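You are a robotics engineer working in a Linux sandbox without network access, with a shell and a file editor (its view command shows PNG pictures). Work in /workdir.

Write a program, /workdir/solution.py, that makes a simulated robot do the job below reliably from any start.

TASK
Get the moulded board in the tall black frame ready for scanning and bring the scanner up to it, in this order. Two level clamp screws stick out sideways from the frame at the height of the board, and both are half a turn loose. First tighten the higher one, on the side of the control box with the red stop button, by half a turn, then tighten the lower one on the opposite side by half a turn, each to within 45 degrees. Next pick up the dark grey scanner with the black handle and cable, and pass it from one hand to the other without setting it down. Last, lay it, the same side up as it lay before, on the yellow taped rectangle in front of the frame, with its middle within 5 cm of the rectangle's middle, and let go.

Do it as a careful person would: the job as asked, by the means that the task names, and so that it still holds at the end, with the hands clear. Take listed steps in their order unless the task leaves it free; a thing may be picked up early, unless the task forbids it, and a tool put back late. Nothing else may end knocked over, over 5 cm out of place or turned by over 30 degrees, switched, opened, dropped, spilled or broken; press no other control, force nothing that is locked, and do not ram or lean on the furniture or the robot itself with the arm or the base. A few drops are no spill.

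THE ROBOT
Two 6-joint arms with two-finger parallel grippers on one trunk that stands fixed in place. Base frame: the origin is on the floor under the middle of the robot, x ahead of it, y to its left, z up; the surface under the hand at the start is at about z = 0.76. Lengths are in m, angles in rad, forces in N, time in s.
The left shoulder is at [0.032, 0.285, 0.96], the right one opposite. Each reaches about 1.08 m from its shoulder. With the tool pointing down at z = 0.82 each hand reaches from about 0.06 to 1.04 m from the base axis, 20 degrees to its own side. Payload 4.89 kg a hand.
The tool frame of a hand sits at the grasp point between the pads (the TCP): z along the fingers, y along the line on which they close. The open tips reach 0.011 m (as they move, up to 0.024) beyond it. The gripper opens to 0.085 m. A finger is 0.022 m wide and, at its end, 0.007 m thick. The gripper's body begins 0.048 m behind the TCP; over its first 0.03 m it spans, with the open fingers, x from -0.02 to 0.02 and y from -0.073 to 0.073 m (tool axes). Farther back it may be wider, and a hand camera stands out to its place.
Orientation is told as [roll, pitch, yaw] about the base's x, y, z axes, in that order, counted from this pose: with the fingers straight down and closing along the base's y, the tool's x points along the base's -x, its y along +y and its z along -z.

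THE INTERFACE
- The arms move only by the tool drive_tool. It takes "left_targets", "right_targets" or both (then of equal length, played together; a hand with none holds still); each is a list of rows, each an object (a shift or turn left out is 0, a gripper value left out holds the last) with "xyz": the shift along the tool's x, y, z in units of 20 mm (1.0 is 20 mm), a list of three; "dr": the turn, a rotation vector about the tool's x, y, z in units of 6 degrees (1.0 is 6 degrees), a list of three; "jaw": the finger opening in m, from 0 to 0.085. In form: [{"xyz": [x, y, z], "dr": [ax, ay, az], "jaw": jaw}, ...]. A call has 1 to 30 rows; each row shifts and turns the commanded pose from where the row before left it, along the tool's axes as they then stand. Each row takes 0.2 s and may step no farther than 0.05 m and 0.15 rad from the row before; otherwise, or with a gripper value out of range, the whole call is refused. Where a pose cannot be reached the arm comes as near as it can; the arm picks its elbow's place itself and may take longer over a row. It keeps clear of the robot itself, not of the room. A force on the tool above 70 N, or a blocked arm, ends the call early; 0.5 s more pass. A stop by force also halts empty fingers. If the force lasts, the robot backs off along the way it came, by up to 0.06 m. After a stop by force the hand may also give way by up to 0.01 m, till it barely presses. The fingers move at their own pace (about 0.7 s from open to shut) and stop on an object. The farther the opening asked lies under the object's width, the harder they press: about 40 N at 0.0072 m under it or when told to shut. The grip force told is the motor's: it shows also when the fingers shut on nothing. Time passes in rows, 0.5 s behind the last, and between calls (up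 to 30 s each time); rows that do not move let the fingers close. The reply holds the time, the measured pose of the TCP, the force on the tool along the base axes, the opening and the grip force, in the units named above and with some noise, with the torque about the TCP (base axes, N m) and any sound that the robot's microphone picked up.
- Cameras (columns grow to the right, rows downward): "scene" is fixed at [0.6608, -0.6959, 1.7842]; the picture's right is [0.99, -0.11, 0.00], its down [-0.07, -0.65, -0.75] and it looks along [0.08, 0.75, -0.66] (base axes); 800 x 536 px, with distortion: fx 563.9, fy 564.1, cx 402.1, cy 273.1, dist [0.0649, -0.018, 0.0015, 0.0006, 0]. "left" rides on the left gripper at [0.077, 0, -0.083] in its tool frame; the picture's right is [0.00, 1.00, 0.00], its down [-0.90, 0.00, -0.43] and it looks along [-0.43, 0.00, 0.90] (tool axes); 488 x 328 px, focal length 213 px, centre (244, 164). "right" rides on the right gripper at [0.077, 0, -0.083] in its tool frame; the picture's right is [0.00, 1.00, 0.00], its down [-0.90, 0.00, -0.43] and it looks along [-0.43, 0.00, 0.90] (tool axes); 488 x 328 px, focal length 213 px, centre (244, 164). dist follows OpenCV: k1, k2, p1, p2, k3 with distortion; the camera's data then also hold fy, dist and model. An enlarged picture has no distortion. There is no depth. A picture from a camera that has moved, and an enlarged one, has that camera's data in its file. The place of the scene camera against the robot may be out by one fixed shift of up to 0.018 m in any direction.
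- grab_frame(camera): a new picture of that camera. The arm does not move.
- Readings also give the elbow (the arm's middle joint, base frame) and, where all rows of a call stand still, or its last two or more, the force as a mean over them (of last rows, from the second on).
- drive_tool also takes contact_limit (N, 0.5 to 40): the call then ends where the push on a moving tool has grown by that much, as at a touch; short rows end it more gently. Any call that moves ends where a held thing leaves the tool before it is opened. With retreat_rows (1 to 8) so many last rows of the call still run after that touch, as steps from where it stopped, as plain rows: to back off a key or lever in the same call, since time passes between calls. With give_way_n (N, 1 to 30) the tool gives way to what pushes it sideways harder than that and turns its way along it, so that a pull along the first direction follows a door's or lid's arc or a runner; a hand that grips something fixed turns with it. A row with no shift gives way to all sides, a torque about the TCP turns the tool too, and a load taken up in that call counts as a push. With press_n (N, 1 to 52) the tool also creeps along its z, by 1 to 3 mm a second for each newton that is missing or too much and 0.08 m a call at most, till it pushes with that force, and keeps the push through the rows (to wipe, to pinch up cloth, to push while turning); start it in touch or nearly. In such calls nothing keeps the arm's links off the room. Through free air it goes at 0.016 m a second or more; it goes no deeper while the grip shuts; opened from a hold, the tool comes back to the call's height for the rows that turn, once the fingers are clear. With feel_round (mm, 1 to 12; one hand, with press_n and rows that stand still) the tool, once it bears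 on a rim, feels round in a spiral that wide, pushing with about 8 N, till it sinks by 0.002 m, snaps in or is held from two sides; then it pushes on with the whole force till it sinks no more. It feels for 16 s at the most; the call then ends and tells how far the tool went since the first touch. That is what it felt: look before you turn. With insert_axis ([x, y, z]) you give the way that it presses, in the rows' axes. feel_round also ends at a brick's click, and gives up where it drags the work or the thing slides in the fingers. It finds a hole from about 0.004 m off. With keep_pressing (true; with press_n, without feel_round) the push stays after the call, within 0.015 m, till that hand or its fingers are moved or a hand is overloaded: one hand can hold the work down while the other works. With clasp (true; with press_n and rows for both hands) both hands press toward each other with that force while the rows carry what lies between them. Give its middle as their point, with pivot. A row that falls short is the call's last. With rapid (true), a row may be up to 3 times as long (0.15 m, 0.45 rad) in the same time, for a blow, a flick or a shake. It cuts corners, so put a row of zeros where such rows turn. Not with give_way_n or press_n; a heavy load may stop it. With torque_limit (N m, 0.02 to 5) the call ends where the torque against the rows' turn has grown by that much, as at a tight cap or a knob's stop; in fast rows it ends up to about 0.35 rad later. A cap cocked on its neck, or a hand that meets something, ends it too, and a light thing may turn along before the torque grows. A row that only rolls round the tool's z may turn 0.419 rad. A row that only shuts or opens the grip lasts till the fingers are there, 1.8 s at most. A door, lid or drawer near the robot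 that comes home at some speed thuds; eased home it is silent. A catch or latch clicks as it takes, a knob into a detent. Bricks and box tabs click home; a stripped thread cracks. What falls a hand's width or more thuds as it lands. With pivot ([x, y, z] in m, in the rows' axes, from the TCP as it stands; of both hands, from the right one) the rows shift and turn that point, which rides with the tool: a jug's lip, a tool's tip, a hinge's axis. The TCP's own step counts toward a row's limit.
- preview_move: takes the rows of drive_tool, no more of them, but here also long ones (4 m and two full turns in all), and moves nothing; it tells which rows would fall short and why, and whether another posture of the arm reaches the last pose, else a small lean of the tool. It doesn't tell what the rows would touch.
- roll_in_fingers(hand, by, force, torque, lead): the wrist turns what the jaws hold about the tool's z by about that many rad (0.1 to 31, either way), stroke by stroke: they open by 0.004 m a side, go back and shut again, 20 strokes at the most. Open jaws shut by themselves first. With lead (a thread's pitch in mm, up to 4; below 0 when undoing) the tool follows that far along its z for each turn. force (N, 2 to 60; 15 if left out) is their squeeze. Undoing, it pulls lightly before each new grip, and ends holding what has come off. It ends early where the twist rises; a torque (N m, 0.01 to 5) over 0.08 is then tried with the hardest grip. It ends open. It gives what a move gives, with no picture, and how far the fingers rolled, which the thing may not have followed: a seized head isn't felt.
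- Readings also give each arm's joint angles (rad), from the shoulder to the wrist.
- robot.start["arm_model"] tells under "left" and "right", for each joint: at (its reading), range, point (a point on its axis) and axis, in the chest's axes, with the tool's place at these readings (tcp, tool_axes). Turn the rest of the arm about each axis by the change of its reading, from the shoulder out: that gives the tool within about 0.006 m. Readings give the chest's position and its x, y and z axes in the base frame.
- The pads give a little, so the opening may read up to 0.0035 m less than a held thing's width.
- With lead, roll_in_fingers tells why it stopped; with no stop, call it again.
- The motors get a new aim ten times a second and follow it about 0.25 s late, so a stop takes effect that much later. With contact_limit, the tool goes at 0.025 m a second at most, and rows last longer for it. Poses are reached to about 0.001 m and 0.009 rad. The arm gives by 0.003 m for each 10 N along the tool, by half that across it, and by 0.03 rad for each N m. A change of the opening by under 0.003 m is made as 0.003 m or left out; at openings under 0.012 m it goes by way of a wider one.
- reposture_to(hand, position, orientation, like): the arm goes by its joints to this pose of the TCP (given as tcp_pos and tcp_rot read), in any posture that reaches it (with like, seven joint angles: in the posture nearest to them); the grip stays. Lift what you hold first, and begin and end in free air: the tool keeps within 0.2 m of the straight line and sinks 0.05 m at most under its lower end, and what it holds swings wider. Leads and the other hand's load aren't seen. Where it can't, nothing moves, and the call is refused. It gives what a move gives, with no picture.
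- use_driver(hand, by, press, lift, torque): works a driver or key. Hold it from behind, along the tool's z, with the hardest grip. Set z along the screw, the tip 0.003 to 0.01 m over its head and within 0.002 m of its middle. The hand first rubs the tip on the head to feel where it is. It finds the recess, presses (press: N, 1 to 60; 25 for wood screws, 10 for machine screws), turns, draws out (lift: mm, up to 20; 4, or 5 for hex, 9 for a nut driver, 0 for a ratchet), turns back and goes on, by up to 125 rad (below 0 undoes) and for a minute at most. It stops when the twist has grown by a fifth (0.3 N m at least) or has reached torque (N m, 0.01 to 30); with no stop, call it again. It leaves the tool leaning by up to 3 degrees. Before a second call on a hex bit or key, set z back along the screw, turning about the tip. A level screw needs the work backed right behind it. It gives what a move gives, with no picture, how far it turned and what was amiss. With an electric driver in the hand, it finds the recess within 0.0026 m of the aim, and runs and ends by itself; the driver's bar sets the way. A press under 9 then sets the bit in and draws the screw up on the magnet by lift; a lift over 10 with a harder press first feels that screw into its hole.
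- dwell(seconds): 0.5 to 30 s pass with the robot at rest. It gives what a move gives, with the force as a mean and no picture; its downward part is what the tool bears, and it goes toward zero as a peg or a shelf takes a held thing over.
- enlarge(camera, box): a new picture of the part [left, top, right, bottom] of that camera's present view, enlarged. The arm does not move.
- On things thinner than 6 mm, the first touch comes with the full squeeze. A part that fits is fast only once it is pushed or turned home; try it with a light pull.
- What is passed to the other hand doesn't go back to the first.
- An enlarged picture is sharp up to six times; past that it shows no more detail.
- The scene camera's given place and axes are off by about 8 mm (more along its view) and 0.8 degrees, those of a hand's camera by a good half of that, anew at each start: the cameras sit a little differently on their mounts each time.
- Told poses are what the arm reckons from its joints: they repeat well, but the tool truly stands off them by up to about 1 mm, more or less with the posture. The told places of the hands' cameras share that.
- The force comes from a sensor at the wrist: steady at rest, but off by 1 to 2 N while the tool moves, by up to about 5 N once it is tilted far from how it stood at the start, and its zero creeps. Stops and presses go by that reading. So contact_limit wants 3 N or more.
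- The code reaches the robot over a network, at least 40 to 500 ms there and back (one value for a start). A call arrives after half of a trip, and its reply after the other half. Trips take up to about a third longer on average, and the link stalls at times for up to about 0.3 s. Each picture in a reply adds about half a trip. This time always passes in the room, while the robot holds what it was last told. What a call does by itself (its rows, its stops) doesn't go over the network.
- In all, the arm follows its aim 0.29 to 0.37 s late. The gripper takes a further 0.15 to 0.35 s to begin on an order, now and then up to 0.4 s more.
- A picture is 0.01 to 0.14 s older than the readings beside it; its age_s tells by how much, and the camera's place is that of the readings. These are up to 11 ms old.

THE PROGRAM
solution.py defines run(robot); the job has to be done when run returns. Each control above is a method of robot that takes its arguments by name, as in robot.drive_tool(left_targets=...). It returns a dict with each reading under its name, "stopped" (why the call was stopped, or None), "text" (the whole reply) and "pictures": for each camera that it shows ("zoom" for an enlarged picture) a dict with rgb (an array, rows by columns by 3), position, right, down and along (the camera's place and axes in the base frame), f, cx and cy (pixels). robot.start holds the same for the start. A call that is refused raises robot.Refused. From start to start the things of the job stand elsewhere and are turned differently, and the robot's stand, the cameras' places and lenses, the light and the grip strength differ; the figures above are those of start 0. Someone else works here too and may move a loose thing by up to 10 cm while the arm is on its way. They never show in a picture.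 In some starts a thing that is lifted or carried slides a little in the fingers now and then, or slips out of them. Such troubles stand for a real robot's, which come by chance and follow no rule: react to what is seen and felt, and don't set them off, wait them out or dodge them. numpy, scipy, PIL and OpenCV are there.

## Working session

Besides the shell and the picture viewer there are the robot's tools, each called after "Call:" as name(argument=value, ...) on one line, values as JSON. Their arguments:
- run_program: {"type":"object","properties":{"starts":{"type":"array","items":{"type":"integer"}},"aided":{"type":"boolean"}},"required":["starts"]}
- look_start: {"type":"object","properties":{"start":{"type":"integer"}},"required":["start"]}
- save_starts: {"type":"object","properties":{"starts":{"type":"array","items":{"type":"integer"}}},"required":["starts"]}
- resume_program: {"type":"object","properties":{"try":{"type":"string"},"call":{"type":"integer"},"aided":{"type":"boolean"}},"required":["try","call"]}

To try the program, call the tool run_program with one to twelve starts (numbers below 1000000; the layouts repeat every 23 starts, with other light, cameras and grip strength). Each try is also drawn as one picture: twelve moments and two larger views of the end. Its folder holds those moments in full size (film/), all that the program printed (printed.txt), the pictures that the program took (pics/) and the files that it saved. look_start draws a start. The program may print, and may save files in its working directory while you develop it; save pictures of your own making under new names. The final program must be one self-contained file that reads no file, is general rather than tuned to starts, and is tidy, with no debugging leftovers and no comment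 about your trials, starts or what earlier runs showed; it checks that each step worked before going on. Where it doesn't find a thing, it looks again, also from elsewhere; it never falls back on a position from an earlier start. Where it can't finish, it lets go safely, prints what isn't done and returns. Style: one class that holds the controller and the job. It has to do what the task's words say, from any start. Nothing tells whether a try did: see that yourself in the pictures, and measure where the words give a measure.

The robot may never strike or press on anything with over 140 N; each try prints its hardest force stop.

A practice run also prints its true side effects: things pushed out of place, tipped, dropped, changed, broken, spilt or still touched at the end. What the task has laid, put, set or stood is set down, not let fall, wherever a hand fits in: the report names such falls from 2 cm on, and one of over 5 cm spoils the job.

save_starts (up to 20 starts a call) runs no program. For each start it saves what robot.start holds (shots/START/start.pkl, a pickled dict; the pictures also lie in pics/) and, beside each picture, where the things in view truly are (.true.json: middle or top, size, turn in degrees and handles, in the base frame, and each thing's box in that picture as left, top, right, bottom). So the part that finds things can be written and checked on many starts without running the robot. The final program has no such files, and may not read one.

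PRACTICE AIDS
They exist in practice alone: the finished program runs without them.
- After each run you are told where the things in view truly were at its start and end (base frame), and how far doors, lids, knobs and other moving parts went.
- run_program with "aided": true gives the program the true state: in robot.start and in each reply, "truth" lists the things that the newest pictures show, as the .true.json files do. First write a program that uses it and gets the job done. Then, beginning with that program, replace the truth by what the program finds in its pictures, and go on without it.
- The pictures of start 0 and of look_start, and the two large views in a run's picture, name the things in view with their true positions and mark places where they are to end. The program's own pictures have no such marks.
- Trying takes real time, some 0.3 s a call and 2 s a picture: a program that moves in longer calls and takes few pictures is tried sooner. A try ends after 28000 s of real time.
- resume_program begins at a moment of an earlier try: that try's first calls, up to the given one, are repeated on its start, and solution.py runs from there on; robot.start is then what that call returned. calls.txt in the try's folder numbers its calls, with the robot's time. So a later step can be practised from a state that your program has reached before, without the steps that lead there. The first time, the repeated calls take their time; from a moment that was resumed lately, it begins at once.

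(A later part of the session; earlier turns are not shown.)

```bash
cd /workdir && wc -l main.py dev.py && ls && cat build.sh sc.sh && ls runs 2>/dev/null | tail -20
```

```text
  727 main.py
   45 dev.py
  772 total
aided.py
base.py
build.sh
core.py
dev.py
e1.py
e10.py
e11.py
e2.py
e3.py
e4.py
e5.py
e6.py
e7.py
e8.py
e9.py
ed.py
kin.py
lib.py
main.py
pics
runs
sc.sh
shots
showlog.py
sl.py
solution.py
start0
t1.py
t2.py
t3.py
t4.py
t5.py
t6.py
tile.py
view
vis.py
#!/bin/bash
# build.sh SKIP NOSCAN
(cat main.py dev.py; echo "SKIP=${1:-0}; NOSCAN=${2:-0}"; [ -n "$3" ] && cat $3) > solution.py; python3 -c "import ast;ast.parse(open('solution.py').read())"
#!/bin/bash
sed -n '/survey tape/,$p' runs/$1/dev.txt | sed 's/STOP stopped in row [0-9]* ([a-z]* hand): /STOP /; s/the force on the tool changed by as much as was asked.*/touch/; s/, /,/g' | cut -c1-170
015_start4
016_start0
017_start1
017_start10
017_start15
017_start3
017_start6
017_start9
018_start11
018_start13
018_start14
018_start16
018_start19
018_start2
018_start20
018_start22
018_start4
018_start5
018_start7
018_start9
```

```bash
cd /workdir && sed -n 1,420p main.py
```

```text
"""Tighten the frame's two clamp screws, pass the scanner from hand to hand and lay it on the tape.

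Things are found by matching the outlines of simple solid models to the hand cameras' pictures.
A pose is a pair (position, axes); angles are in degrees unless a name says otherwise.
"""
import itertools

import cv2
import numpy as np
from scipy.spatial.transform import Rotation

X, Y, Z = np.eye(3)
ORIGIN = (np.zeros(3), np.eye(3))
DOWN = np.diag([-1.0, 1.0, -1.0])
SIDE = {'left': 1, 'right': -1}
OTHER = {'left': 'right', 'right': 'left'}
TABLE = 0.76
WIDE_OPEN = 0.085
FINGERTIPS = 0.023          # beyond the TCP, with the fingers on the handle


# ---------------------------------------------------------------- geometry

def rot(axis, degrees):
    return Rotation.from_rotvec(np.radians(degrees) * np.asarray(axis, float)).as_matrix()


def rotvec(axes):
    return Rotation.from_matrix(axes).as_rotvec()


def wrap(degrees, middle=0.0, period=360.0):
    return (degrees - middle + period / 2) % period - period / 2 + middle


def yaw_of(axes):
    return np.degrees(np.arctan2(axes[1, 0] - axes[0, 1], axes[0, 0] + axes[1, 1]))


def tool_axes(fingers, camera):
    return np.column_stack([camera, np.cross(fingers, camera), fingers])


def placed(pose, points):
    return pose[0] + points @ pose[1].T


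def compose(outer, inner):
    return placed(outer, inner[0]), outer[1] @ inner[1]


def inverse(pose):
    return -pose[0] @ pose[1], pose[1].T


def shifted(pose, shift):
    return pose[0] + shift, pose[1]


def backed(tool, distance):
    return shifted(tool, -distance * tool[1][:, 2])


def turned(pose, point, axis, degrees):
    turn = rot(axis, degrees)
    return point + turn @ (pose[0] - point), turn @ pose[1]


def near(one, other, distance, degrees):
    return (np.linalg.norm(one[0] - other[0]) < distance
            and np.linalg.norm(rotvec(one[1].T @ other[1])) < np.radians(degrees))


# ---------------------------------------------------------------- shapes: lists of convex solids

def box(xs, ys, zs):
    return np.array(list(itertools.product(xs, ys, zs)), float)


def grid(halves, step):
    return box(*(np.linspace(-half, half, 2 * round(half / step) + 1) for half in halves))


def rod(radius, ys, x=0.0):
    return np.array([[x + radius * np.cos(a), y, radius * np.sin(a)]
                     for y in ys for a in np.radians(np.arange(0, 360, 10))])


def rounded(radius, *spans):
    ball = np.array([rot(Z, a) @ rot(Y, b) @ X for a in range(0, 360, 30) for b in range(-90, 91, 30)])
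    low, high = np.transpose(spans)
    return np.vstack([corner + radius * ball[(ball * (corner - (low + high) / 2) > -1e-9).all(axis=1)]
                      for corner in box(*zip(low + radius, high - radius))])


def mirrored(solid, axis):
    return [solid, solid * (1 - 2 * axis)]


def gripper(width):
    """A hand in its tool frame; the first two solids are the finger pads."""
    inner = width / 2
    tip = 0.024 - 0.0135 * (width / WIDE_OPEN) ** 2.5
    profile = [(0.007 + 0.004 * np.cos(a), tip - 0.004 + 0.004 * np.sin(a)) for a in np.linspace(0, np.pi / 2, 5)]
    pad = np.vstack([box((-x, x), (inner, inner + 0.007), [z]) for x, z in profile + [(0.011, tip - 0.036)]])
    backing = box((-0.009, 0.009), (inner + 0.008, inner + 0.017), (tip - 0.045, tip - 0.003))
    link = np.vstack([box((-0.018, 0.018), (inner + 0.004, inner + 0.028), [tip - 0.043]),
                      box((-0.02, 0.02), (0.008, 0.075), [-0.075])])
    palm = box((-0.02, 0.02), (-0.04, 0.04), (-0.08, -0.048))
    wrist = box((-0.07, 0.04), (-0.045, 0.045), (-0.13, -0.08))
    return mirrored(pad, Y) + mirrored(backing, Y) + mirrored(link, Y) + [palm, wrist]


# The frame: origin on the table under its middle, x from its front to its back.
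FRAME = ([box((x - 0.0095, x + 0.0095), (y - 0.0095, y + 0.0095), (0.195, 0.72))
          for x in (-0.035, 0.035) for y in (-0.205, 0.205)]
         + [box((x - 0.009, x + 0.009), (-0.205, 0.205), (z - 0.009, z + 0.009))
            for x in (-0.035, 0.035) for z in (0.205, 0.51)])

# A clamp screw: origin in its head, y outward along its axis.
SCREW = [rod(0.0065, (-0.004, 0.0036)), rod(0.004, (-0.032, -0.004))]
HEAD_WIDTH = 0.013
HEAD_FACE = 0.004
SOCKET_WIDTH = 0.0061

TAPE = (mirrored(box((0.103, 0.117), (-0.132, 0.132), [0]), X)
        + mirrored(box((-0.117, 0.117), (0.118, 0.132), [0]), Y))

# The scanner: origin on the handle's axis beside the body, y from handle to lenses, z up as it lies.
SCANNER = ([rod(0.0152, (-0.089, 0.012)), rod(0.0312, (-0.097, -0.089)), rod(0.025, (0.012, 0.018)),
            box((-0.0328, 0.0328), (0.0183, 0.091), (-0.0255, 0.0255))]
           + mirrored(np.vstack([rounded(0.0183, (0.0445, 0.1005), (0.0178, 0.0925), (-0.027, 0.027)),
                                 rounded(0.012, (0.02, 0.05), (0.032, 0.089), (-0.0205, 0.0205))]), X)
           + mirrored(rod(0.0177, (0.085, 0.0977), 0.072), X))
HANDLE_WIDTH = 0.031
SCANNER_MIDDLE = np.array([-0.007, 0.018, 0.0])
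SCANNER_CHIN = np.array([0.0, 0.09, -0.026])      # the edge it tips on when lifted by the handle
SCANNER_AT_REST = (0.029 * Z, rot(X, -1.9))      # against the point of the table under it


def handle_grip(along, depth, camera, roll=0.0):
    """The tool on the scanner's handle, in the scanner's frame, with its tips depth beyond the axis."""
    axes = rot(Y, roll) @ tool_axes(-Z, camera)
    return backed((along * Y, axes), FINGERTIPS - depth)


# ---------------------------------------------------------------- vision

def project(view, points):
    local = (points - view['camera'][0]) @ view['camera'][1]
    return local[..., :2] / np.maximum(local[..., 2:], 0.005) * view['f'] + view['centre']


def sample(image, pixels, outside=0):
    pixels = pixels.astype(np.float32)
    return cv2.remap(image, pixels[..., 0], pixels[..., 1], cv2.INTER_LINEAR, borderValue=outside)


def in_front(view, shape, pose):
    solids = (placed(pose, solid) for solid in shape)
    return [solid for solid in solids if ((solid - view['camera'][0]) @ view['camera'][1][:, 2]).max() > 0.02]


def cover(view, shape, pose):
    """The mask of the pixels that a shape covers."""
    mask = np.zeros(view['grey'].shape, np.uint8)
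    for solid in in_front(view, shape, pose):
        hull = cv2.convexHull(project(view, solid).astype(np.float32))
        cv2.fillConvexPoly(mask, np.round(hull * 8).astype(np.int32), 1, shift=3)
    return mask


def outline(view, shape, pose):
    """Points in space on the visible outline of a shape, and its outward normals in the picture."""
    points, normals = [], []
    for solid in in_front(view, shape, pose):
        pixels = project(view, solid)
        ring = cv2.convexHull(pixels.astype(np.float32), returnPoints=False)[:, 0]
        ring = np.append(ring, ring[0])
        sides = np.diff(pixels[ring], axis=0)
        lengths = np.linalg.norm(sides, axis=1) + 1e-6
        way = np.append(0, np.cumsum(lengths))
        at = np.linspace(0, way[-1], int(np.clip(way[-1] / 2, 3, 800)))[1:-1]
        k = np.searchsorted(way, at) - 1
        share = ((at - way[k]) / lengths[k])[:, None]
        points.append(solid[ring[k]] * (1 - share) + solid[ring[k + 1]] * share)
        normals.append(sides[k, ::-1] * [1, -1] / lengths[k, None])
    if not points:
        return np.empty((0, 3)), np.empty((0, 2))
    points, normals = np.vstack(points), np.vstack(normals)
    beside = project(view, points)[:, None] + normals[:, None] * [[-2.0], [2.5]]
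    free = ((sample(cover(view, shape, pose), beside, 1)[:, 1] == 0)
            & ~sample(view['hidden'], beside, 1).any(axis=1))
    return points[free], normals[free]


def contrast(views, shape, pose, shifts, margin):
    """For each shift of the pose, how much darker the shape is than what lies a margin outside it."""
    total = np.zeros(len(shifts))
    for view in views:
        points, normals = outline(view, shape, pose)
        if len(points) < 8:
            continue
        every = len(points) // 150 + 1
        pixels = project(view, points[::every] + shifts[:, None])
        across = normals[::every] * margin * view['f'] / np.linalg.norm(points.mean(axis=0) - view['camera'][0])
        rise = sample(view['grey'], pixels + across, 128) - sample(view['grey'], pixels - across, 128)
        total += np.clip(rise / 60, -1, 1).mean(axis=1)
    return total / len(views)


def edges(view, points, normals, reach):
    """How many pixels along each normal the dark-to-bright edge lies, and how clear it is (0 to 1)."""
    steps = np.arange(-reach - 1.5, reach + 1.6, 0.5)
    profile = sample(view['grey'], project(view, points)[:, None] + normals[:, None] * steps[:, None])
    rise = profile[:, 4:] - profile[:, :-4]
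    peak = (rise[:, 1:-1] >= rise[:, :-2]) & (rise[:, 1:-1] >= rise[:, 2:])
    best = np.argmax(peak * rise[:, 1:-1] * (1 - 0.5 * (steps[3:-3] / reach) ** 2), axis=1)
    before, top, after = (rise[np.arange(len(best)), best + k] for k in range(3))
    fraction = np.clip(0.25 * (after - before) / np.maximum(2 * top - before - after, 1e-3), -0.25, 0.25)
    return steps[3 + best] + fraction, np.clip((top - 8) / 25, 0, 1) * peak.any(axis=1)


def fit(views, shape, pose, slack):
    """Draw a pose onto the edges in the views; gives it with the share of the outline that matches.

    slack: how far it may shift along (m) and turn about (rad) each of its own axes.
    """
    slack = np.append(slack, 0.5)       # the seventh unknown is the edges' common bias in pixels
    state = np.zeros(7)
    fitted, match = pose, 0.0
    for reach in (8, 5, 4, 3, 2):
        slopes, misses, weights = [], [], []
        for view in views:
            points, normals = outline(view, shape, fitted)
            if len(points) < 8:
                continue
            miss, weight = edges(view, points, normals, reach)
            pixels = project(view, points)
            flows = list(pose[1].T) + [np.cross(axis, points - fitted[0]) for axis in pose[1].T]
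            columns = [((project(view, points + 1e-5 * flow) - pixels) * normals).sum(axis=1) / 1e-5 for flow in flows]
            slopes.append(np.column_stack(columns + [np.ones(len(points))]) * slack)
            misses.append(miss - state[6] * slack[6])
            weights.append(weight)
        if not slopes:
            return pose, 0.0
        slopes, misses, weights = np.vstack(slopes), np.concatenate(misses), np.concatenate(weights)
        step = np.zeros(7)
        for scale in (reach, reach / 2, reach / 3, reach / 3):
            trusted = slopes.T * weights / (1 + ((misses - slopes @ step) / scale) ** 2) ** 2
            step = np.linalg.solve(trusted @ slopes + 4 * np.eye(7), trusted @ misses - 4 * state)
        state += step
        change = state * slack
        fitted = compose(pose, (change[:3], Rotation.from_rotvec(change[3:6]).as_matrix()))
        match = float(np.mean(weights * (abs(misses - slopes @ step) < 1.5)))
    return fitted, match


def find(views, shape, guesses, shifts, margin, slack, least):
    """The pose that matches best among the shifted guesses, or None if it matches less than least."""
    ranked = []
    for guess in guesses:
        scores = contrast(views, shape, guess, shifts, margin)
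        ranked.append((scores.max(), shifted(guess, shifts[scores.argmax()])))
    ranked.sort(key=lambda entry: -entry[0])
    pose, match = max((fit(views, shape, guess, slack) for _, guess in ranked[:4]), key=lambda entry: entry[1])
    return pose if match >= least else None


def yellow_as_dark(view):
    red, green, blue = cv2.split(cv2.GaussianBlur(view['rgb'], (0, 0), 0.7))
    return dict(view, grey=128 + 2 * (2 * blue - red - green))


def socket_angle(view, screw):
    """The clockwise angle (0 to 60) of the hexagon in a screw's head, or None if it isn't clear."""
    shade = np.log(cv2.GaussianBlur(view['grey'], (0, 0), 0.8) + 10)
    shifts = grid((0.002, 0, 0.002), 0.000125)
    sides = [box([SOCKET_WIDTH / 2 + gap], [HEAD_FACE], np.linspace(-0.0015, 0.0015, 8)) for gap in (-0.0002, 0.0002)]
    angles = np.arange(0, 60, 2)
    scores = []
    for angle in angles:
        rims = (np.vstack([side @ rot(Y, angle + 60 * k) for k in range(6)]) for side in sides)
        inner, outer = (sample(shade, project(view, placed(screw, rim + shifts[:, None]))) for rim in rims)
        steps = abs((outer - inner).reshape(len(shifts), -1, 2).mean(axis=2))
        scores.append(np.sqrt(steps).mean(axis=1).max())
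    return float(angles[np.argmax(scores)]) if max(scores) > 1.08 * min(scores) else None


# ---------------------------------------------------------------- the robot and its job

class Job:
    STROKE = 36             # the wrist's swing about a screw for each new grip
    MIDDLE_PITCH = 10       # the fingers point this far below level in the middle of that swing
    HEAD_AHEAD = 0.006      # the middle of the shut pads, beyond the TCP
    ROUND_HEAD = 0.035      # the opening between two strokes
    HANG = 38               # the scanner tips this far in the first hand before its flange bears on the palm
    PASS_PITCH = 10         # nose up at the handover, so that the body leans on the second hand's fingers
    PASS_ROLL = 27          # the second hand comes in this far round the handle, to clear the first

    def __init__(self, robot):
        self.robot = robot
        self.state = robot.start
        self.mount = {hand: np.zeros(3) for hand in SIDE}     # corrections of the cameras' told places
        self.lens = {}              # each camera as it truly sits in its tool frame
        self.table = TABLE
        self.frame = None
        self.tape = None
        self.holder = None          # the hand that carries the scanner
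        self.in_hand = None         # the scanner's pose in that hand's tool frame
        self.to_do = ['tighten the higher screw', 'tighten the lower screw',
                      'pass the scanner from hand to hand', 'lay the scanner on the tape']

    # ------------------------------------------------------------ moving

    def tool(self, hand):
        axes = Rotation.from_euler('xyz', self.state[hand + '_tcp_rot']).as_matrix() @ DOWN
        return np.array(self.state[hand + '_tcp_pos']), axes

    def grips(self, hand, width):
        return (abs(self.state[hand + '_grip_width'] - width) < 0.005
                and self.state[hand + '_finger_force'] > 5)

    def rows(self, hand, path, step, radians):
        """Rows that lead in straight lines from where the tool is through the poses of a path."""
        rows = []
        for (start, axes), (end, end_axes) in zip([self.tool(hand)] + path, path):
            turn = rotvec(axes.T @ end_axes)
            count = max(1, int(np.ceil(max(np.linalg.norm(end - start) / step, np.linalg.norm(turn) / radians))))
            for k in range(count):
                shift = (end - start) / count @ axes @ Rotation.from_rotvec(turn * k / count).as_matrix()
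                rows.append({'xyz': (shift / 0.02).tolist(), 'dr': (np.degrees(turn) / count / 6).tolist()})
        return rows

    def drive(self, rows, **options):
        """Play each hand's rows; False if that was stopped."""
        count = max(map(len, rows.values()))
        for first in range(0, count, 30):
            targets = {hand + '_targets': (own + [{}] * (count - len(own)))[first:first + 30]
                       for hand, own in rows.items()}
            self.state = self.robot.drive_tool(**targets, **options)
            if self.state['stopped']:
                return False
        return True

    def move(self, hand, *path, step=0.025, radians=0.1, **options):
        return self.drive({hand: self.rows(hand, list(path), step, radians) + [{}]}, **options)

    def jaw(self, hand, width):
        self.drive({hand: [{'jaw': width}, {}, {}]})

    def route(self, hand, goal):
        """A path through free air that turns the wrist the way round that stays within its range."""
        start = self.tool(hand)
        yaws = [wrap(yaw_of(axes @ DOWN), -20 * SIDE[hand]) for _, axes in (start, goal)]
        if abs(yaws[0] - yaws[1]) < 90:
            return [goal]
        between = np.append((start[0][:2] + goal[0][:2]) / 2, max(start[0][2], goal[0][2]))
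        return [(between, rot(Z, np.mean(yaws)) @ DOWN), goal]

    def fly(self, goals):
        for _ in range(2):
            if self.drive({hand: self.rows(hand, self.route(hand, goal), 0.035, 0.13) + [{}]
                           for hand, goal in goals.items()}):
                return
        raise RuntimeError('an arm was stopped on its way: ' + self.state['stopped'])

    def reaches(self, hand, *path):
        rows = self.rows(hand, self.route(hand, path[0]) + list(path[1:]), 0.15, 0.4)
        return 'every row is in reach' in self.robot.preview_move(**{hand + '_targets': rows})['text']

    @staticmethod
    def parked(hand):
        return np.array([0.42, 0.36 * SIDE[hand], TABLE + 0.44]), DOWN

    # ------------------------------------------------------------ looking

    def view(self, hand, picture):
        """A picture with its camera's corrected pose and a mask of what the two hands hide."""
        axes = np.column_stack([picture['right'], picture['down'], picture['along']])
        rgb = np.asarray(picture['rgb'], np.float32)
        view = {'rgb': rgb, 'grey': cv2.GaussianBlur(rgb.mean(axis=2), (0, 0), 0.6),
                'camera': (picture['position'] + axes @ self.mount[hand], axes),
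                'f': picture['f'], 'centre': np.array([picture['cx'], picture['cy']]) - 0.5}
        hands = [cover(view, gripper(self.state[each + '_grip_width']), self.tool(each)) for each in SIDE]
        return dict(view, hidden=cv2.dilate(hands[0] | hands[1], np.ones((5, 5), np.uint8)))

    def look(self, hand):
        return self.view(hand, self.robot.grab_frame(camera=hand)['pictures'][hand])

    def look_with_both(self, x, y, height, axes):
        self.fly({hand: (np.array([x, y * side, TABLE + height]), axes) for hand, side in SIDE.items()})
        return [self.look(hand) for hand in SIDE]

    def calibrate(self):
        """Learn how each camera sits on its mount from where its own open pads show."""
        backlit = {hand: [] for hand in SIDE}
        found = {}
        self.drive({hand: [{'jaw': WIDE_OPEN}, {}] for hand in SIDE})
        for pitch in (0, -30, -65, -45, 15):
            for hand, view in zip(SIDE, self.look_with_both(0.5, 0.2, 0.5, rot(Y, pitch) @ DOWN)):
                backlit[hand].append(dict(view, camera=compose(inverse(self.tool(hand)), view['camera'])))
            if len(backlit['left']) < 3:
                continue
            for hand, views in backlit.items():
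                shape = gripper(self.state[hand + '_grip_width'])
                camera = tuple(np.mean([view['camera'][k] for view in views], axis=0) for k in range(2))
                view = dict(views[0], camera=camera, grey=np.max([view['grey'] for view in views], axis=0))
                pads = ORIGIN
                for halves, least in (((0.012, 0.012, 0.021), 0.0), ((0, 0, 0), 0.6)):
                    view['hidden'] = cover(view, shape[2:], pads)
                    pads = find([view], shape[:2], [pads], grid(halves, 0.0015) @ camera[1].T,
                                0.001, [0.004] * 3 + [0] * 3, least)
                if pads:
                    found[hand] = -pads[0] @ camera[1]
                    self.lens[hand] = dict(view, camera=shifted(camera, -pads[0]))
            if len(found) == 2:
                self.mount = found
                return
        raise RuntimeError('the hand cameras do not show the fingers clearly')
```

```bash
cd /workdir && sed -n 420,730p main.py; cat dev.py
```

```text
        raise RuntimeError('the hand cameras do not show the fingers clearly')

    def find_frame(self):
        """Find the frame and, roughly, the screw that sticks out on each hand's side of it."""
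        guesses = [(np.array([x, 0, TABLE]), rot(Z, yaw)) for x in np.arange(0.9, 1.3, 0.06) for yaw in range(-24, 25, 6)]
        for x, y in ((0.6, 0.2), (0.56, 0.3), (0.64, 0.14)):
            views = [view for height in (0.5, 0.38) for view in self.look_with_both(x, y, height, rot(Y, -65) @ DOWN)]
            self.frame = find(views, FRAME, guesses, grid((0.03, 0.25, 0), 0.01), 0.007,
                              [0.02, 0.02, 0.01, 0, 0, 0.05], 0.35)
            if not self.frame:
                continue
            screws = {hand: find(views, SCREW,
                                 [compose(self.frame, (np.array([-0.035, 0.27 * side, z]), rot(Z, 90 - 90 * side)))
                                  for z in np.arange(0.27, 0.48, 0.04)],
                                 grid((0, 0.03, 0.02), 0.0015) @ self.frame[1].T, 0.004, [0.003] * 3 + [0] * 3, 0.3)
                      for hand, side in SIDE.items()}
            if all(screws.values()):
                self.table = self.frame[0][2]
                return screws
        raise RuntimeError('the frame with its two clamp screws was not found')

    # ------------------------------------------------------------ the screws

    def at_screw(self, screw, pitch, back=0.0, inward=0.0):
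        """The tool across a screw's head from the front of the frame, its camera on the outer side."""
        outward = screw[1][:, 1]
        axes = rot(self.frame[1][:, 1], pitch) @ tool_axes(self.frame[1][:, 0], outward)
        return backed((screw[0] - inward * outward, axes), self.HEAD_AHEAD + back)

    def find_head(self, hand, rough):
        for stations in (((10, 0.12, 0.08), (-13, 0.06, 0.05), (30, 0.06, 0.05)),
                         ((0, 0.1, 0.04), (20, 0.05, 0.07), (-5, 0.05, 0.07))):
            views = []
            for station in stations:
                self.fly({hand: self.at_screw(rough, *station)})
                views.append(self.look(hand))
            screw = find(views, SCREW, [rough], grid([0.015] * 3, 0.0015), 0.002, [0.005] * 3 + [0] * 3, 0.45)
            if screw:
                return screw
        raise RuntimeError('a screw head could not be made out from near by')

    def read_socket(self, hand, screw):
        face = placed(compose(inverse(self.tool(hand)), screw), HEAD_FACE * Y)
        column, row = np.round(project(self.lens[hand], face)).astype(int).tolist()
        zoom = self.robot.enlarge(camera=hand, box=[column - 41, row - 28, column + 41, row + 27])
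        return socket_angle(self.view(hand, zoom['pictures']['zoom']), screw)

    def swing(self, hand, degrees):
        """Turn the hand clockwise about the screw between its pads."""
        self.drive({hand: [{'dr': [-degrees / 10 / 6, 0, 0]}] * 10 + [{}]}, pivot=[0, 0, self.HEAD_AHEAD])

    def stroke(self, hand, screw, degrees, socket):
        """Turn the gripped head, open and swing back; gives the screw's turn and its socket's new angle.

        The socket is believed where it reads the same from both ends of the swing, else the wrist.
        """
        before = self.tool(hand)[1]
        self.swing(hand, degrees)
        turn = -np.degrees(rotvec(before.T @ self.tool(hand)[1])[0])
        self.jaw(hand, self.ROUND_HEAD)
        first = self.read_socket(hand, screw)
        self.swing(hand, -turn)
        second = self.read_socket(hand, screw)
        if first is None or second is None or abs(wrap(first - second, 0, 60)) > 9:
            return turn, None if socket is None else socket + turn
        return turn if socket is None else wrap(second - socket, turn - 11, 60), second

    def tighten(self, hand, rough):
        """Turn a screw clockwise by half a turn, in strokes that keep the arm within its reach."""
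        away = self.at_screw(rough, self.MIDDLE_PITCH, 0.35)
        self.fly({hand: away, OTHER[hand]: self.parked(OTHER[hand])})
        done, screw = 0.0, None
        for _ in range(12):
            if not screw:
                screw = self.find_head(hand, rough)
                start = self.at_screw(screw, self.MIDDLE_PITCH + SIDE[hand] * self.STROKE / 2)
                self.move(hand, backed(start, 0.05))
                self.jaw(hand, self.ROUND_HEAD)
                self.move(hand, start, contact_limit=8)
                socket = self.read_socket(hand, screw)
            self.jaw(hand, 0.0)
            if self.grips(hand, HEAD_WIDTH):
                degrees = 180 - done if 180 - done < self.STROKE + 6 else self.STROKE
                turn, socket = self.stroke(hand, screw, degrees, socket)
                done += turn
                if done > 170:
                    break
            else:
                self.jaw(hand, WIDE_OPEN)
                self.move(hand, backed(start, 0.06))
                screw = None
        self.move(hand, backed(start, 0.06), away)
        self.jaw(hand, WIDE_OPEN)
        if abs(done - 180) > 40:
            raise RuntimeError(f'a screw was turned by {done:.0f} degrees instead of 180')

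    # ------------------------------------------------------------ the scanner

    def lying(self, point, yaw):
        return compose((np.append(point[:2], self.table), rot(Z, yaw)), SCANNER_AT_REST)

    def scanner(self):
        return compose(self.tool(self.holder), self.in_hand)

    def holding(self):
        return self.holder is not None and self.grips(self.holder, HANDLE_WIDTH)

    def carry(self, *poses, step=0.015, **options):
        """Take the scanner through these poses of its own; False if that was stopped or it is lost."""
        path = [compose(pose, inverse(self.in_hand)) for pose in poses]
        return self.move(self.holder, *path, step=step, radians=0.07, **options) and self.holding()

    def goal(self, hand):
        """Where a hand lays the scanner: facing the frame, turned a little to suit that hand's wrist."""
        yaw = yaw_of(self.frame[1]) - 90 + 15 * SIDE[hand]
        return self.lying(self.tape[0] - rot(Z, yaw) @ SCANNER_MIDDLE, yaw)

    def survey(self):
        """Find the tape and the lying scanner from high above the table."""
        for station in ((0.48, 0.17, 0.5), (0.6, 0.17, 0.45), (0.4, 0.28, 0.55), (0.55, 0.3, 0.55)):
            views = self.look_with_both(*station, DOWN)
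            self.tape = self.tape or find(
                [yellow_as_dark(view) for view in views], TAPE,
                [compose(self.frame, (-0.35 * X, rot(Z, yaw))) for yaw in range(-90, 90, 6)],
                grid((0.2, 0.25, 0), 0.008), 0.006, [0.01, 0.01, 0, 0, 0, 0.05], 0.45)
            if not self.tape:
                continue
            scanner = find(views, SCANNER, [self.lying(0.6 * X, yaw) for yaw in range(0, 360, 8)],
                           grid((0.36, 0.42, 0), 0.012), 0.009, [0.01, 0.01, 0.005, 0.02, 0.02, 0.1], 0.45)
            if scanner:
                return scanner
        raise RuntimeError('the scanner was not found lying on the table' if self.tape else 'the tape was not found')

    def look_at_lying(self, hand, expected, least):
        """The scanner as a hand sees it from close above, also if it has been moved meanwhile."""
        views = [self.look(hand)]
        slack = [0.01, 0.01, 0.004, 0.02, 0.02, 0.1]
        return (find(views, SCANNER, [shifted(expected, shift) for shift in grid((0.008, 0.008, 0), 0.004)],
                     grid((0.002, 0.002, 0), 0.002), 0.003, slack, least + 0.1)
                or find(views, SCANNER, [self.lying(expected[0], yaw) for yaw in range(0, 360, 6)],
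                        grid((0.14, 0.14, 0), 0.008), 0.007, slack, least))

    def pick_up(self, scanner, hands):
        """Grip the middle of the handle from above and lift till the scanner hangs clear of the table."""
        grip = handle_grip(-0.042, 0.026, -Y)
        grasp = compose(scanner, grip)
        by_nearness = sorted(hands, key=lambda hand: -SIDE[hand] * grasp[0][1])
        hand = next((hand for hand in by_nearness if self.reaches(hand, backed(grasp, 0.17), grasp)), None)
        if not hand:
            raise RuntimeError('the scanner lies out of reach')
        self.fly({OTHER[hand]: self.parked(OTHER[hand])})
        height = 0.17
        for _ in range(6):
            self.fly({hand: backed(grasp, height)})
            expected, scanner = scanner, self.look_at_lying(hand, scanner, 0.5 if height > 0.1 else 0.4)
            if not scanner:
                return False
            grasp = compose(scanner, grip)
            if not near(scanner, expected, 0.015, 8):
                height = 0.17
                if not self.reaches(hand, backed(grasp, height), grasp):
                    return False
            elif height > 0.1:
                height = 0.07
            else:
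                break
        else:
            return False
        self.move(hand, backed(grasp, 0.06))
        self.jaw(hand, 0.055)
        self.move(hand, grasp, contact_limit=8)
        still = self.look_at_lying(hand, scanner, 0.25)
        if not (near(self.tool(hand), grasp, 0.008, 4) and still and near(still, scanner, 0.008, 6)):
            return False
        self.jaw(hand, 0.0)
        if not self.grips(hand, HANDLE_WIDTH):
            return False
        self.holder = hand
        tool = self.tool(hand)
        across = scanner[1][:, 0]
        self.in_hand = compose(inverse(tool), turned(scanner, tool[0], across, -self.HANG))
        arc = [(turned(tool, placed(scanner, SCANNER_CHIN), across, -angle)[0], tool[1]) for angle in (15, 30, 45)]
        return self.move(hand, *arc, shifted(arc[-1], 0.02 * Z), step=0.008) and self.holding()

    def watch(self):
        """Measure with both cameras how the scanner sits in the hand; False if it isn't seen there."""
        if not self.holding():
            return False
        tool, expected = self.tool(self.holder), self.scanner()
        closing = tool[1][:, 1] * np.sign(tool[1][:, 1] @ expected[1][:, 0])
        seen = find([self.look(hand) for hand in SIDE], SCANNER,
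                    [turned(expected, tool[0], closing, -angle) for angle in range(-15, 55, 3)],
                    grid((0, 0.018, 0.018), 0.002) @ expected[1].T, 0.003,
                    [0.002, 0.005, 0.005, 0.05, 0.08, 0.02], 0.4)
        if seen:
            self.in_hand = compose(inverse(tool), seen)
        return seen is not None

    def taking_grip(self, hand):
        return handle_grip(-0.002, 0.0185, Y, -self.PASS_ROLL * SIDE[hand])

    def present(self):
        """Hold the scanner low over the tape, facing the frame, under the free hand's camera."""
        free = OTHER[self.holder]
        goal, hanging = self.goal(free), self.scanner()
        back = -self.frame[1][:, 0]
        clear = (np.append((goal[0] + 0.09 * back)[:2], hanging[0][2]), hanging[1])
        turn = (wrap(yaw_of(goal[1]), -90) - wrap(yaw_of(hanging[1]), -90 - 20 * SIDE[self.holder]))
        offered = (goal[0] + 0.03 * back + 0.065 * Z, goal[1] @ rot(X, self.PASS_PITCH))
        if not self.carry(*[turned(clear, clear[0], Z, share * turn) for share in np.linspace(0, 1, 5)],
                          shifted(offered, 0.02 * Z), offered):
            return False
        for distance in (0.16, 0.14, 0.18, 0.15):
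            self.fly({free: backed(compose(offered, self.taking_grip(free)), distance)})
            if self.watch():
                if near(self.scanner(), offered, 0.015, 6):
                    return True
                self.carry(offered)
            if not self.holding():
                break
        return False

    def hand_over(self):
        """The free hand grips the handle against the scanner's body; then the first lets go."""
        giver, taker = self.holder, OTHER[self.holder]
        for _ in range(3):
            scanner = self.scanner()
            grasp = compose(scanner, self.taking_grip(taker))
            self.jaw(taker, 0.052)
            self.move(taker, backed(grasp, 0.06))
            if self.holding() and self.move(taker, grasp, contact_limit=5) and self.holding():
                self.jaw(taker, 0.038)
                self.move(taker, shifted(grasp, 0.0045 * scanner[1][:, 1]), step=0.001, contact_limit=3)
                self.jaw(taker, 0.0)
                if self.grips(taker, HANDLE_WIDTH):
                    self.holder, self.in_hand = taker, compose(inverse(self.tool(taker)), scanner)
                    self.jaw(giver, 0.06)
                    raised = shifted(self.tool(giver), 0.012 * scanner[1][:, 2])
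                    self.move(giver, raised, backed(raised, 0.1), step=0.01)
                    return self.holding()
            self.jaw(taker, 0.052)
            self.move(taker, backed(self.tool(taker), 0.15), step=0.015)
            self.jaw(taker, WIDE_OPEN)
            if not self.watch():
                break
        return False

    def lay_down(self, goal):
        """Lower the scanner level onto the table; False if it was lost on the way."""
        self.carry(shifted(goal, 0.05 * Z))
        self.watch()
        if self.holding() and self.carry(shifted(goal, 0.018 * Z), contact_limit=15):
            self.carry(shifted(goal, -0.015 * Z), step=0.0015, contact_limit=11)
        return self.holding()

    def let_go(self):
        """Open the hands and draw them back along their fingers, the higher one first."""
        for hand in sorted(SIDE, key=lambda hand: -self.tool(hand)[0][2]):
            if self.state[hand + '_grip_width'] < 0.04:
                self.jaw(hand, 0.041)
            if self.tool(hand)[0][2] < TABLE + 0.2:
                self.move(hand, backed(self.tool(hand), 0.12), step=0.012)
            self.jaw(hand, WIDE_OPEN)
            self.fly({hand: self.parked(hand)})
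        self.holder = None

    def bring_scanner(self):
        taker, laid = None, False
        for _ in range(8):
            scanner = self.survey()
            if laid and np.linalg.norm((placed(scanner, SCANNER_MIDDLE) - self.tape[0])[:2]) < 0.03:
                self.to_do.pop(0)
                return
            laid = False
            if self.pick_up(scanner, [taker] if taker else list(SIDE)):
                goal = self.goal(OTHER[self.holder])
                if self.present() and not taker and self.hand_over():
                    taker = self.holder
                    self.to_do.pop(0)
                laid = self.holding() and self.lay_down(goal) and self.holder == taker
            self.let_go()
        raise RuntimeError('the scanner could not be handled')

    def give_up(self):
        try:
            if self.holding():
                scanner = self.scanner()
                self.lay_down(self.lying(scanner[0], yaw_of(scanner[1])))
            self.let_go()
        except (RuntimeError, self.robot.Refused) as trouble:
            print(f'The hands could not be cleared, because {trouble}.')

    def run(self):
        try:
            self.calibrate()
            screws = self.find_frame()
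            for hand in sorted(screws, key=lambda hand: -screws[hand][0][2]):
                self.tighten(hand, screws[hand])
                self.to_do.pop(0)
            self.bring_scanner()
            print('Done: both screws are tightened and the scanner lies on the tape.')
        except (RuntimeError, self.robot.Refused) as trouble:
            print(f'Stopped, because {trouble}. Not done: {"; ".join(self.to_do)}.')
            self.give_up()


def run(robot):
    Job(robot).run()

# ---- development harness
import pickle as _pk, time as _tm
np.set_printoptions(precision=4,suppress=True,linewidth=200)
_LOG=[]; _OUT=open('dev.txt','w'); _T={}
def _p(*a): print(*a,file=_OUT,flush=True)
def _slim(v): return dict(v,rgb=v['rgb'].astype(np.uint8),grey=v['grey'].astype(np.float16),hidden=np.packbits(v['hidden']))
_find=find; _fit=fit; _M=[]
def fit(*a):
    r=_fit(*a); _M.append(r); return r
def find(views,shape,guesses,shifts,margin,slack,least):
    _M.clear(); t=_tm.process_time(); r=_find(views,shape,guesses,shifts,margin,slack,least)
    name={id(FRAME):'frame',id(SCREW):'screw',id(TAPE):'tape',id(SCANNER):'scanner'}.get(id(shape),'pads')
    import sys; who=sys._getframe(1).f_code.co_name
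    b=max(_M,key=lambda e:e[1]); tr=_T.get('scanner tool head') if name=='scanner' else None
    _p(f'  #{len(_LOG)} {who} {name} m={b[1]:.2f}',b[0][0],Rotation.from_matrix(b[0][1]).as_euler('ZXY',degrees=True).round(1),'' if r else 'NONE',f'{_tm.process_time()-t:.1f}s',(tr['centre'],tr['yaw'],tr['tilt']) if tr else '')
    _LOG.append(dict(name=name,who=who,views=[_slim(v) for v in views],shape=shape,args=(guesses,shifts,margin,slack,least),pose=b[0],match=b[1],truth=dict(_T)))
    return r
_sock=socket_angle
def socket_angle(view,screw):
    r=_sock(view,screw); n='upper clamp screw' if screw[0][1]>0 else 'lower clamp screw'
    _p(f'  #{len(_LOG)} socket',r,_T.get(n,{}).get('now','')); _LOG.append(dict(name='socket',who='',views=[_slim(view)],pose=screw,angle=r,truth=dict(_T)))
    return r
def run(robot):
    import sys
    class Spy:
        start=robot.start; Refused=robot.Refused
        def __getattr__(s,k):
            def f(**kw):
                r=getattr(robot,k)(**kw)
                if 'truth' in r and k in('grab_frame','enlarge'): _T.update({t['name']:t for t in r['truth']})
                if k=='preview_move' and 'every row' not in r['text']: _p('  preview',list(kw),r['text'][:200])
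                if k=='drive_tool':
                    fr=sys._getframe(1); names=[]
                    while fr and fr.f_code.co_name!='run': names.append(fr.f_code.co_name); fr=fr.f_back
                    for h in SIDE:
                        if h+'_targets' in kw and ('fly' not in names or r['stopped']):
                            _p(f"{r['time_s']:.0f} {'<'.join(names[1:3])} {h[0]} p={r[h+'_tcp_pos']} F={r[h+'_force']} w={r[h+'_grip_width']} g={r[h+'_finger_force']}",'STOP '+r['stopped'][:110] if r['stopped'] else '',[l for l in r['text'].split('\n') if 'sound' in l or 'heard' in l] or '')
                return r
            return f
    j=Job(Spy())
    if SKIP: j.tighten=lambda *a:None
    if NOSCAN: j.bring_scanner=lambda *a:None
    try: j.run()
    finally: _pk.dump(_LOG,open('log.pkl','wb'))
```

```bash
cd /workdir && ./sc.sh 018_start16; cat runs/018_start16/printed.txt
```

```text
  #31 survey tape m=0.99 [0.7968 0.0206 0.7575] [0.4 0.  0. ]  1.8s 
  #32 survey scanner m=0.87 [0.5315 0.0611 0.7841] [-71.5  -1.6  -0.1]  2.6s ([0.525,0.075,0.792],-72.0,0)
  #33 look_at_lying scanner m=0.85 [0.5299 0.0615 0.7881] [-71.4  -1.6   0. ]  0.1s ([0.525,0.075,0.792],-72.0,0)
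  #34 look_at_lying scanner m=0.65 [0.5298 0.0614 0.7904] [-71.5  -2.   -0.1]  0.1s ([0.525,0.075,0.792],-72.0,0)
178 move<pick_up l p=[0.4923,0.0487,0.8487] F=[-0.1,0.2,0.2] w=0.0848 g=0.1  
180 jaw<pick_up l p=[0.4921,0.0489,0.8487] F=[-0.3,-0.1,0.3] w=0.0549 g=0.0  
183 move<pick_up l p=[0.49,0.0476,0.7887] F=[-0.2,-0.2,0.9] w=0.0549 g=0.1  
  #35 look_at_lying scanner m=0.75 [0.5302 0.0615 0.7902] [-71.5  -1.9   0.3]  0.1s ([0.525,0.075,0.792],-72.0,0)
185 jaw<pick_up l p=[0.4899,0.0479,0.7888] F=[-1.0,0.7,0.7] w=0.0316 g=43.2  
187 move<pick_up l p=[0.5084,0.054,0.8341] F=[-0.5,0.2,0.3] w=0.0 g=28.3 STOP the held thing left the tool; the commanded pose is now the measured one 
188 jaw<let_go r p=[0.4197,-0.3597,1.1983] F=[0.2,0.2,-0.3] w=0.0848 g=0.1  
191 jaw<let_go l p=[0.5084,0.054,0.8339] F=[-0.5,0.2,-0.2] w=0.0408 g=0.0  
194 move<let_go l p=[0.5122,0.0555,0.9538] F=[-0.1,0.6,0.0] w=0.0408 g=0.1  
196 jaw<let_go l p=[0.5122,0.0555,0.9537] F=[-0.4,0.4,-0.1] w=0.0848 g=0.1  
  #36 survey scanner m=0.88 [0.5343 0.0618 0.7846] [-71.1  -1.7   0. ]  2.6s ([0.527,0.075,0.792],-71.0,0)
  #37 look_at_lying scanner m=0.85 [0.5328 0.0623 0.7884] [-71.   -1.7   0. ]  0.1s ([0.527,0.075,0.792],-71.0,0)
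  #38 look_at_lying scanner m=0.67 [0.5328 0.0622 0.79  ] [-71.   -2.1   0. ]  0.1s ([0.527,0.075,0.792],-71.0,0)
212 move<pick_up l p=[0.4953,0.0491,0.8483] F=[0.3,0.0,0.7] w=0.0848 g=0.1  
214 jaw<pick_up l p=[0.4953,0.0492,0.8483] F=[0.4,0.4,0.3] w=0.0549 g=0.1  
217 move<pick_up l p=[0.4921,0.0496,0.789] F=[0.0,-0.1,0.2] w=0.0549 g=0.0  
  #39 look_at_lying scanner m=0.75 [0.5329 0.062  0.7902] [-71.   -1.9   0.3]  0.1s ([0.527,0.075,0.792],-71.0,0)
219 jaw<pick_up l p=[0.4923,0.0494,0.7886] F=[0.4,1.1,1.8] w=0.0316 g=42.8  
224 move<pick_up l p=[0.5481,0.0672,0.8927] F=[-0.1,0.3,-10.3] w=0.0316 g=43.2  
231 move<carry l p=[0.6922,0.0304,0.8725] F=[-0.4,0.3,-9.3] w=0.0316 g=42.7  
233 move<carry l p=[0.7084,0.031,0.8432] F=[0.3,1.3,-9.1] w=0.0316 g=43.3  
  #40 watch scanner m=0.91 [0.7469 0.0207 0.8541] [-104.7    9.5   -1.9]  0.2s ([0.75,0.034,0.856],-105.0,11)
241 jaw<hand_over r p=[0.7063,-0.0497,0.9946] F=[0.1,0.1,-0.9] w=0.052 g=0.1  
243 move<hand_over r p=[0.7291,-0.0027,0.9107] F=[0.0,0.0,-0.6] w=0.052 g=0.1  
246 move<hand_over r p=[0.7443,0.0193,0.8584] F=[-0.4,0.5,-0.3] w=0.052 g=0.0  
248 jaw<hand_over r p=[0.7435,0.0198,0.8582] F=[0.4,-0.2,-0.3] w=0.038 g=0.1  
250 move<hand_over r p=[0.747,0.0184,0.858] F=[-2.1,0.9,-1.3] w=0.038 g=0.1 STOP touch
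251 jaw<hand_over r p=[0.7469,0.0179,0.8585] F=[-1.7,-1.3,-0.7] w=0.0316 g=42.4  
254 jaw<hand_over l p=[0.7091,0.0309,0.8439] F=[1.0,0.9,1.2] w=0.0601 g=0.0  
257 move<hand_over l p=[0.6366,0.0497,0.9241] F=[1.1,1.1,1.3] w=0.0601 g=0.0  
259 move<carry r p=[0.7777,0.0148,0.8405] F=[-0.7,0.4,-5.0] w=0.0316 g=42.2  
  #41 watch scanner m=0.67 [0.7784 0.0185 0.8343] [-104.1   -2.8   -0. ]  0.3s ([0.781,0.032,0.839],-104.0,2)
261 move<carry r p=[0.7777,0.0148,0.8106] F=[-0.5,0.4,-4.8] w=0.0316 g=42.9  
266 move<carry r p=[0.778,0.0142,0.7946] F=[0.5,1.5,-0.5] w=0.0316 g=42.6 STOP touch
269 move<let_go l p=[0.5526,0.0717,1.0071] F=[1.0,1.3,1.0] w=0.0595 g=0.2  
271 jaw<let_go l p=[0.5526,0.0717,1.0071] F=[0.7,1.4,1.4] w=0.0852 g=0.0  
276 jaw<let_go r p=[0.7769,0.0138,0.7944] F=[-0.4,0.3,-0.8] w=0.0408 g=0.1  
278 move<let_go r p=[0.763,-0.0381,0.9011] F=[-0.5,0.2,-1.2] w=0.0408 g=0.1  
280 jaw<let_go r p=[0.763,-0.0381,0.9011] F=[-0.3,0.4,-1.2] w=0.0852 g=0.1  
  #42 survey scanner m=0.84 [0.7811 0.0179 0.784 ] [-104.3   -1.5   -0.1]  2.4s ([0.781,0.031,0.792],-105.0,0)
Done: both screws are tightened and the scanner lies on the tape.
```

```bash
cd /workdir && python3 - <<'E'
import re,glob,collections
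d=collections.defaultdict(list)
for f in sorted(glob.glob('runs/01[678]_*/dev.txt')):
    for l in open(f):
        m=re.match(r'\s+#\d+ (\S+) (\S+) m=([\d.]+)',l)
        if m: d[m[1],m[2]].append((float(m[3]),f.split('/')[1],'NONE' in l))
for k,v in d.items():
    v.sort(); print(k,len(v),'median',v[len(v)//2][0],'lowest',v[:6])
E
grep -l "STOP" runs/018_*/dev.txt | wc -l; grep -h "STOP" runs/018_*/dev.txt | sed 's/.*STOP//' | sed 's/row [0-9]*//' | sort | uniq -c; grep -c "survey scanner" runs/018_*/dev.txt; grep "preview" runs/018_*/dev.txt | cut -c1-220; grep -E "sound|heard" runs/018_*/dev.txt | cut -c1-250
```

```text
('calibrate', 'pads') 76 median 0.9 lowest [(0.76, '018_start16', False), (0.79, '018_start19', False), (0.81, '017_start1', False), (0.82, '017_start6', False), (0.83, '018_start14', False), (0.84, '017_start15', False)]
('find_frame', 'frame') 19 median 0.79 lowest [(0.71, '018_start22', False), (0.73, '017_start3', False), (0.73, '018_start9', False), (0.74, '018_start16', False), (0.74, '018_start19', False), (0.75, '018_start20', False)]
('find_frame', 'screw') 38 median 0.9 lowest [(0.56, '018_start20', False), (0.58, '017_start6', False), (0.58, '018_start13', False), (0.58, '018_start19', False), (0.69, '017_start3', False), (0.7, '018_start13', False)]
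('find_head', 'screw') 38 median 0.73 lowest [(0.65, '018_start7', False), (0.67, '017_start1', False), (0.67, '017_start15', False), (0.68, '018_start9', False), (0.69, '017_start10', False), (0.69, '018_start14', False)]
('survey', 'tape') 19 median 0.7 lowest [(0.46, '017_start10', False), (0.49, '017_start15', False), (0.51, '017_start3', False), (0.52, '017_start6', False), (0.58, '017_start1', False), (0.6, '017_start9', False)]
('survey', 'scanner') 46 median 0.8 lowest [(0.56, '017_start15', False), (0.66, '017_start6', False), (0.68, '018_start2', False), (0.7, '017_start6', False), (0.7, '018_start13', False), (0.7, '018_start14', False)]
('look_at_lying', 'scanner') 101 median 0.7 lowest [(0.23, '017_start15', True), (0.33, '017_start9', True), (0.34, '017_start9', True), (0.34, '017_start9', True), (0.34, '017_start9', True), (0.34, '017_start9', True)]
('watch', 'scanner') 38 median 0.8 lowest [(0.52, '018_start22', False), (0.57, '018_start9', False), (0.59, '018_start13', False), (0.62, '017_start10', False), (0.62, '018_start14', False), (0.63, '017_start15', False)]
12
      9  stopped in  (left hand): the force on the tool changed by as much as was asked; the commanded pose now l 
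      8  stopped in  (left hand): the force on the tool changed by as much as was asked; the commanded pose now li 
      1  stopped in  (left hand): the held thing left the tool; the commanded pose is now the measured one 
      3  stopped in  (right hand): the force on the tool changed by as much as was asked; the commanded pose now  
      3  stopped in  (right hand): the force on the tool changed by as much as was asked; the commanded pose now l 
runs/018_start11/dev.txt:2
runs/018_start13/dev.txt:2
runs/018_start14/dev.txt:2
runs/018_start16/dev.txt:3
runs/018_start19/dev.txt:2
runs/018_start2/dev.txt:2
runs/018_start20/dev.txt:2
runs/018_start22/dev.txt:2
runs/018_start4/dev.txt:2
runs/018_start5/dev.txt:2
runs/018_start7/dev.txt:2
runs/018_start9/dev.txt:2
```

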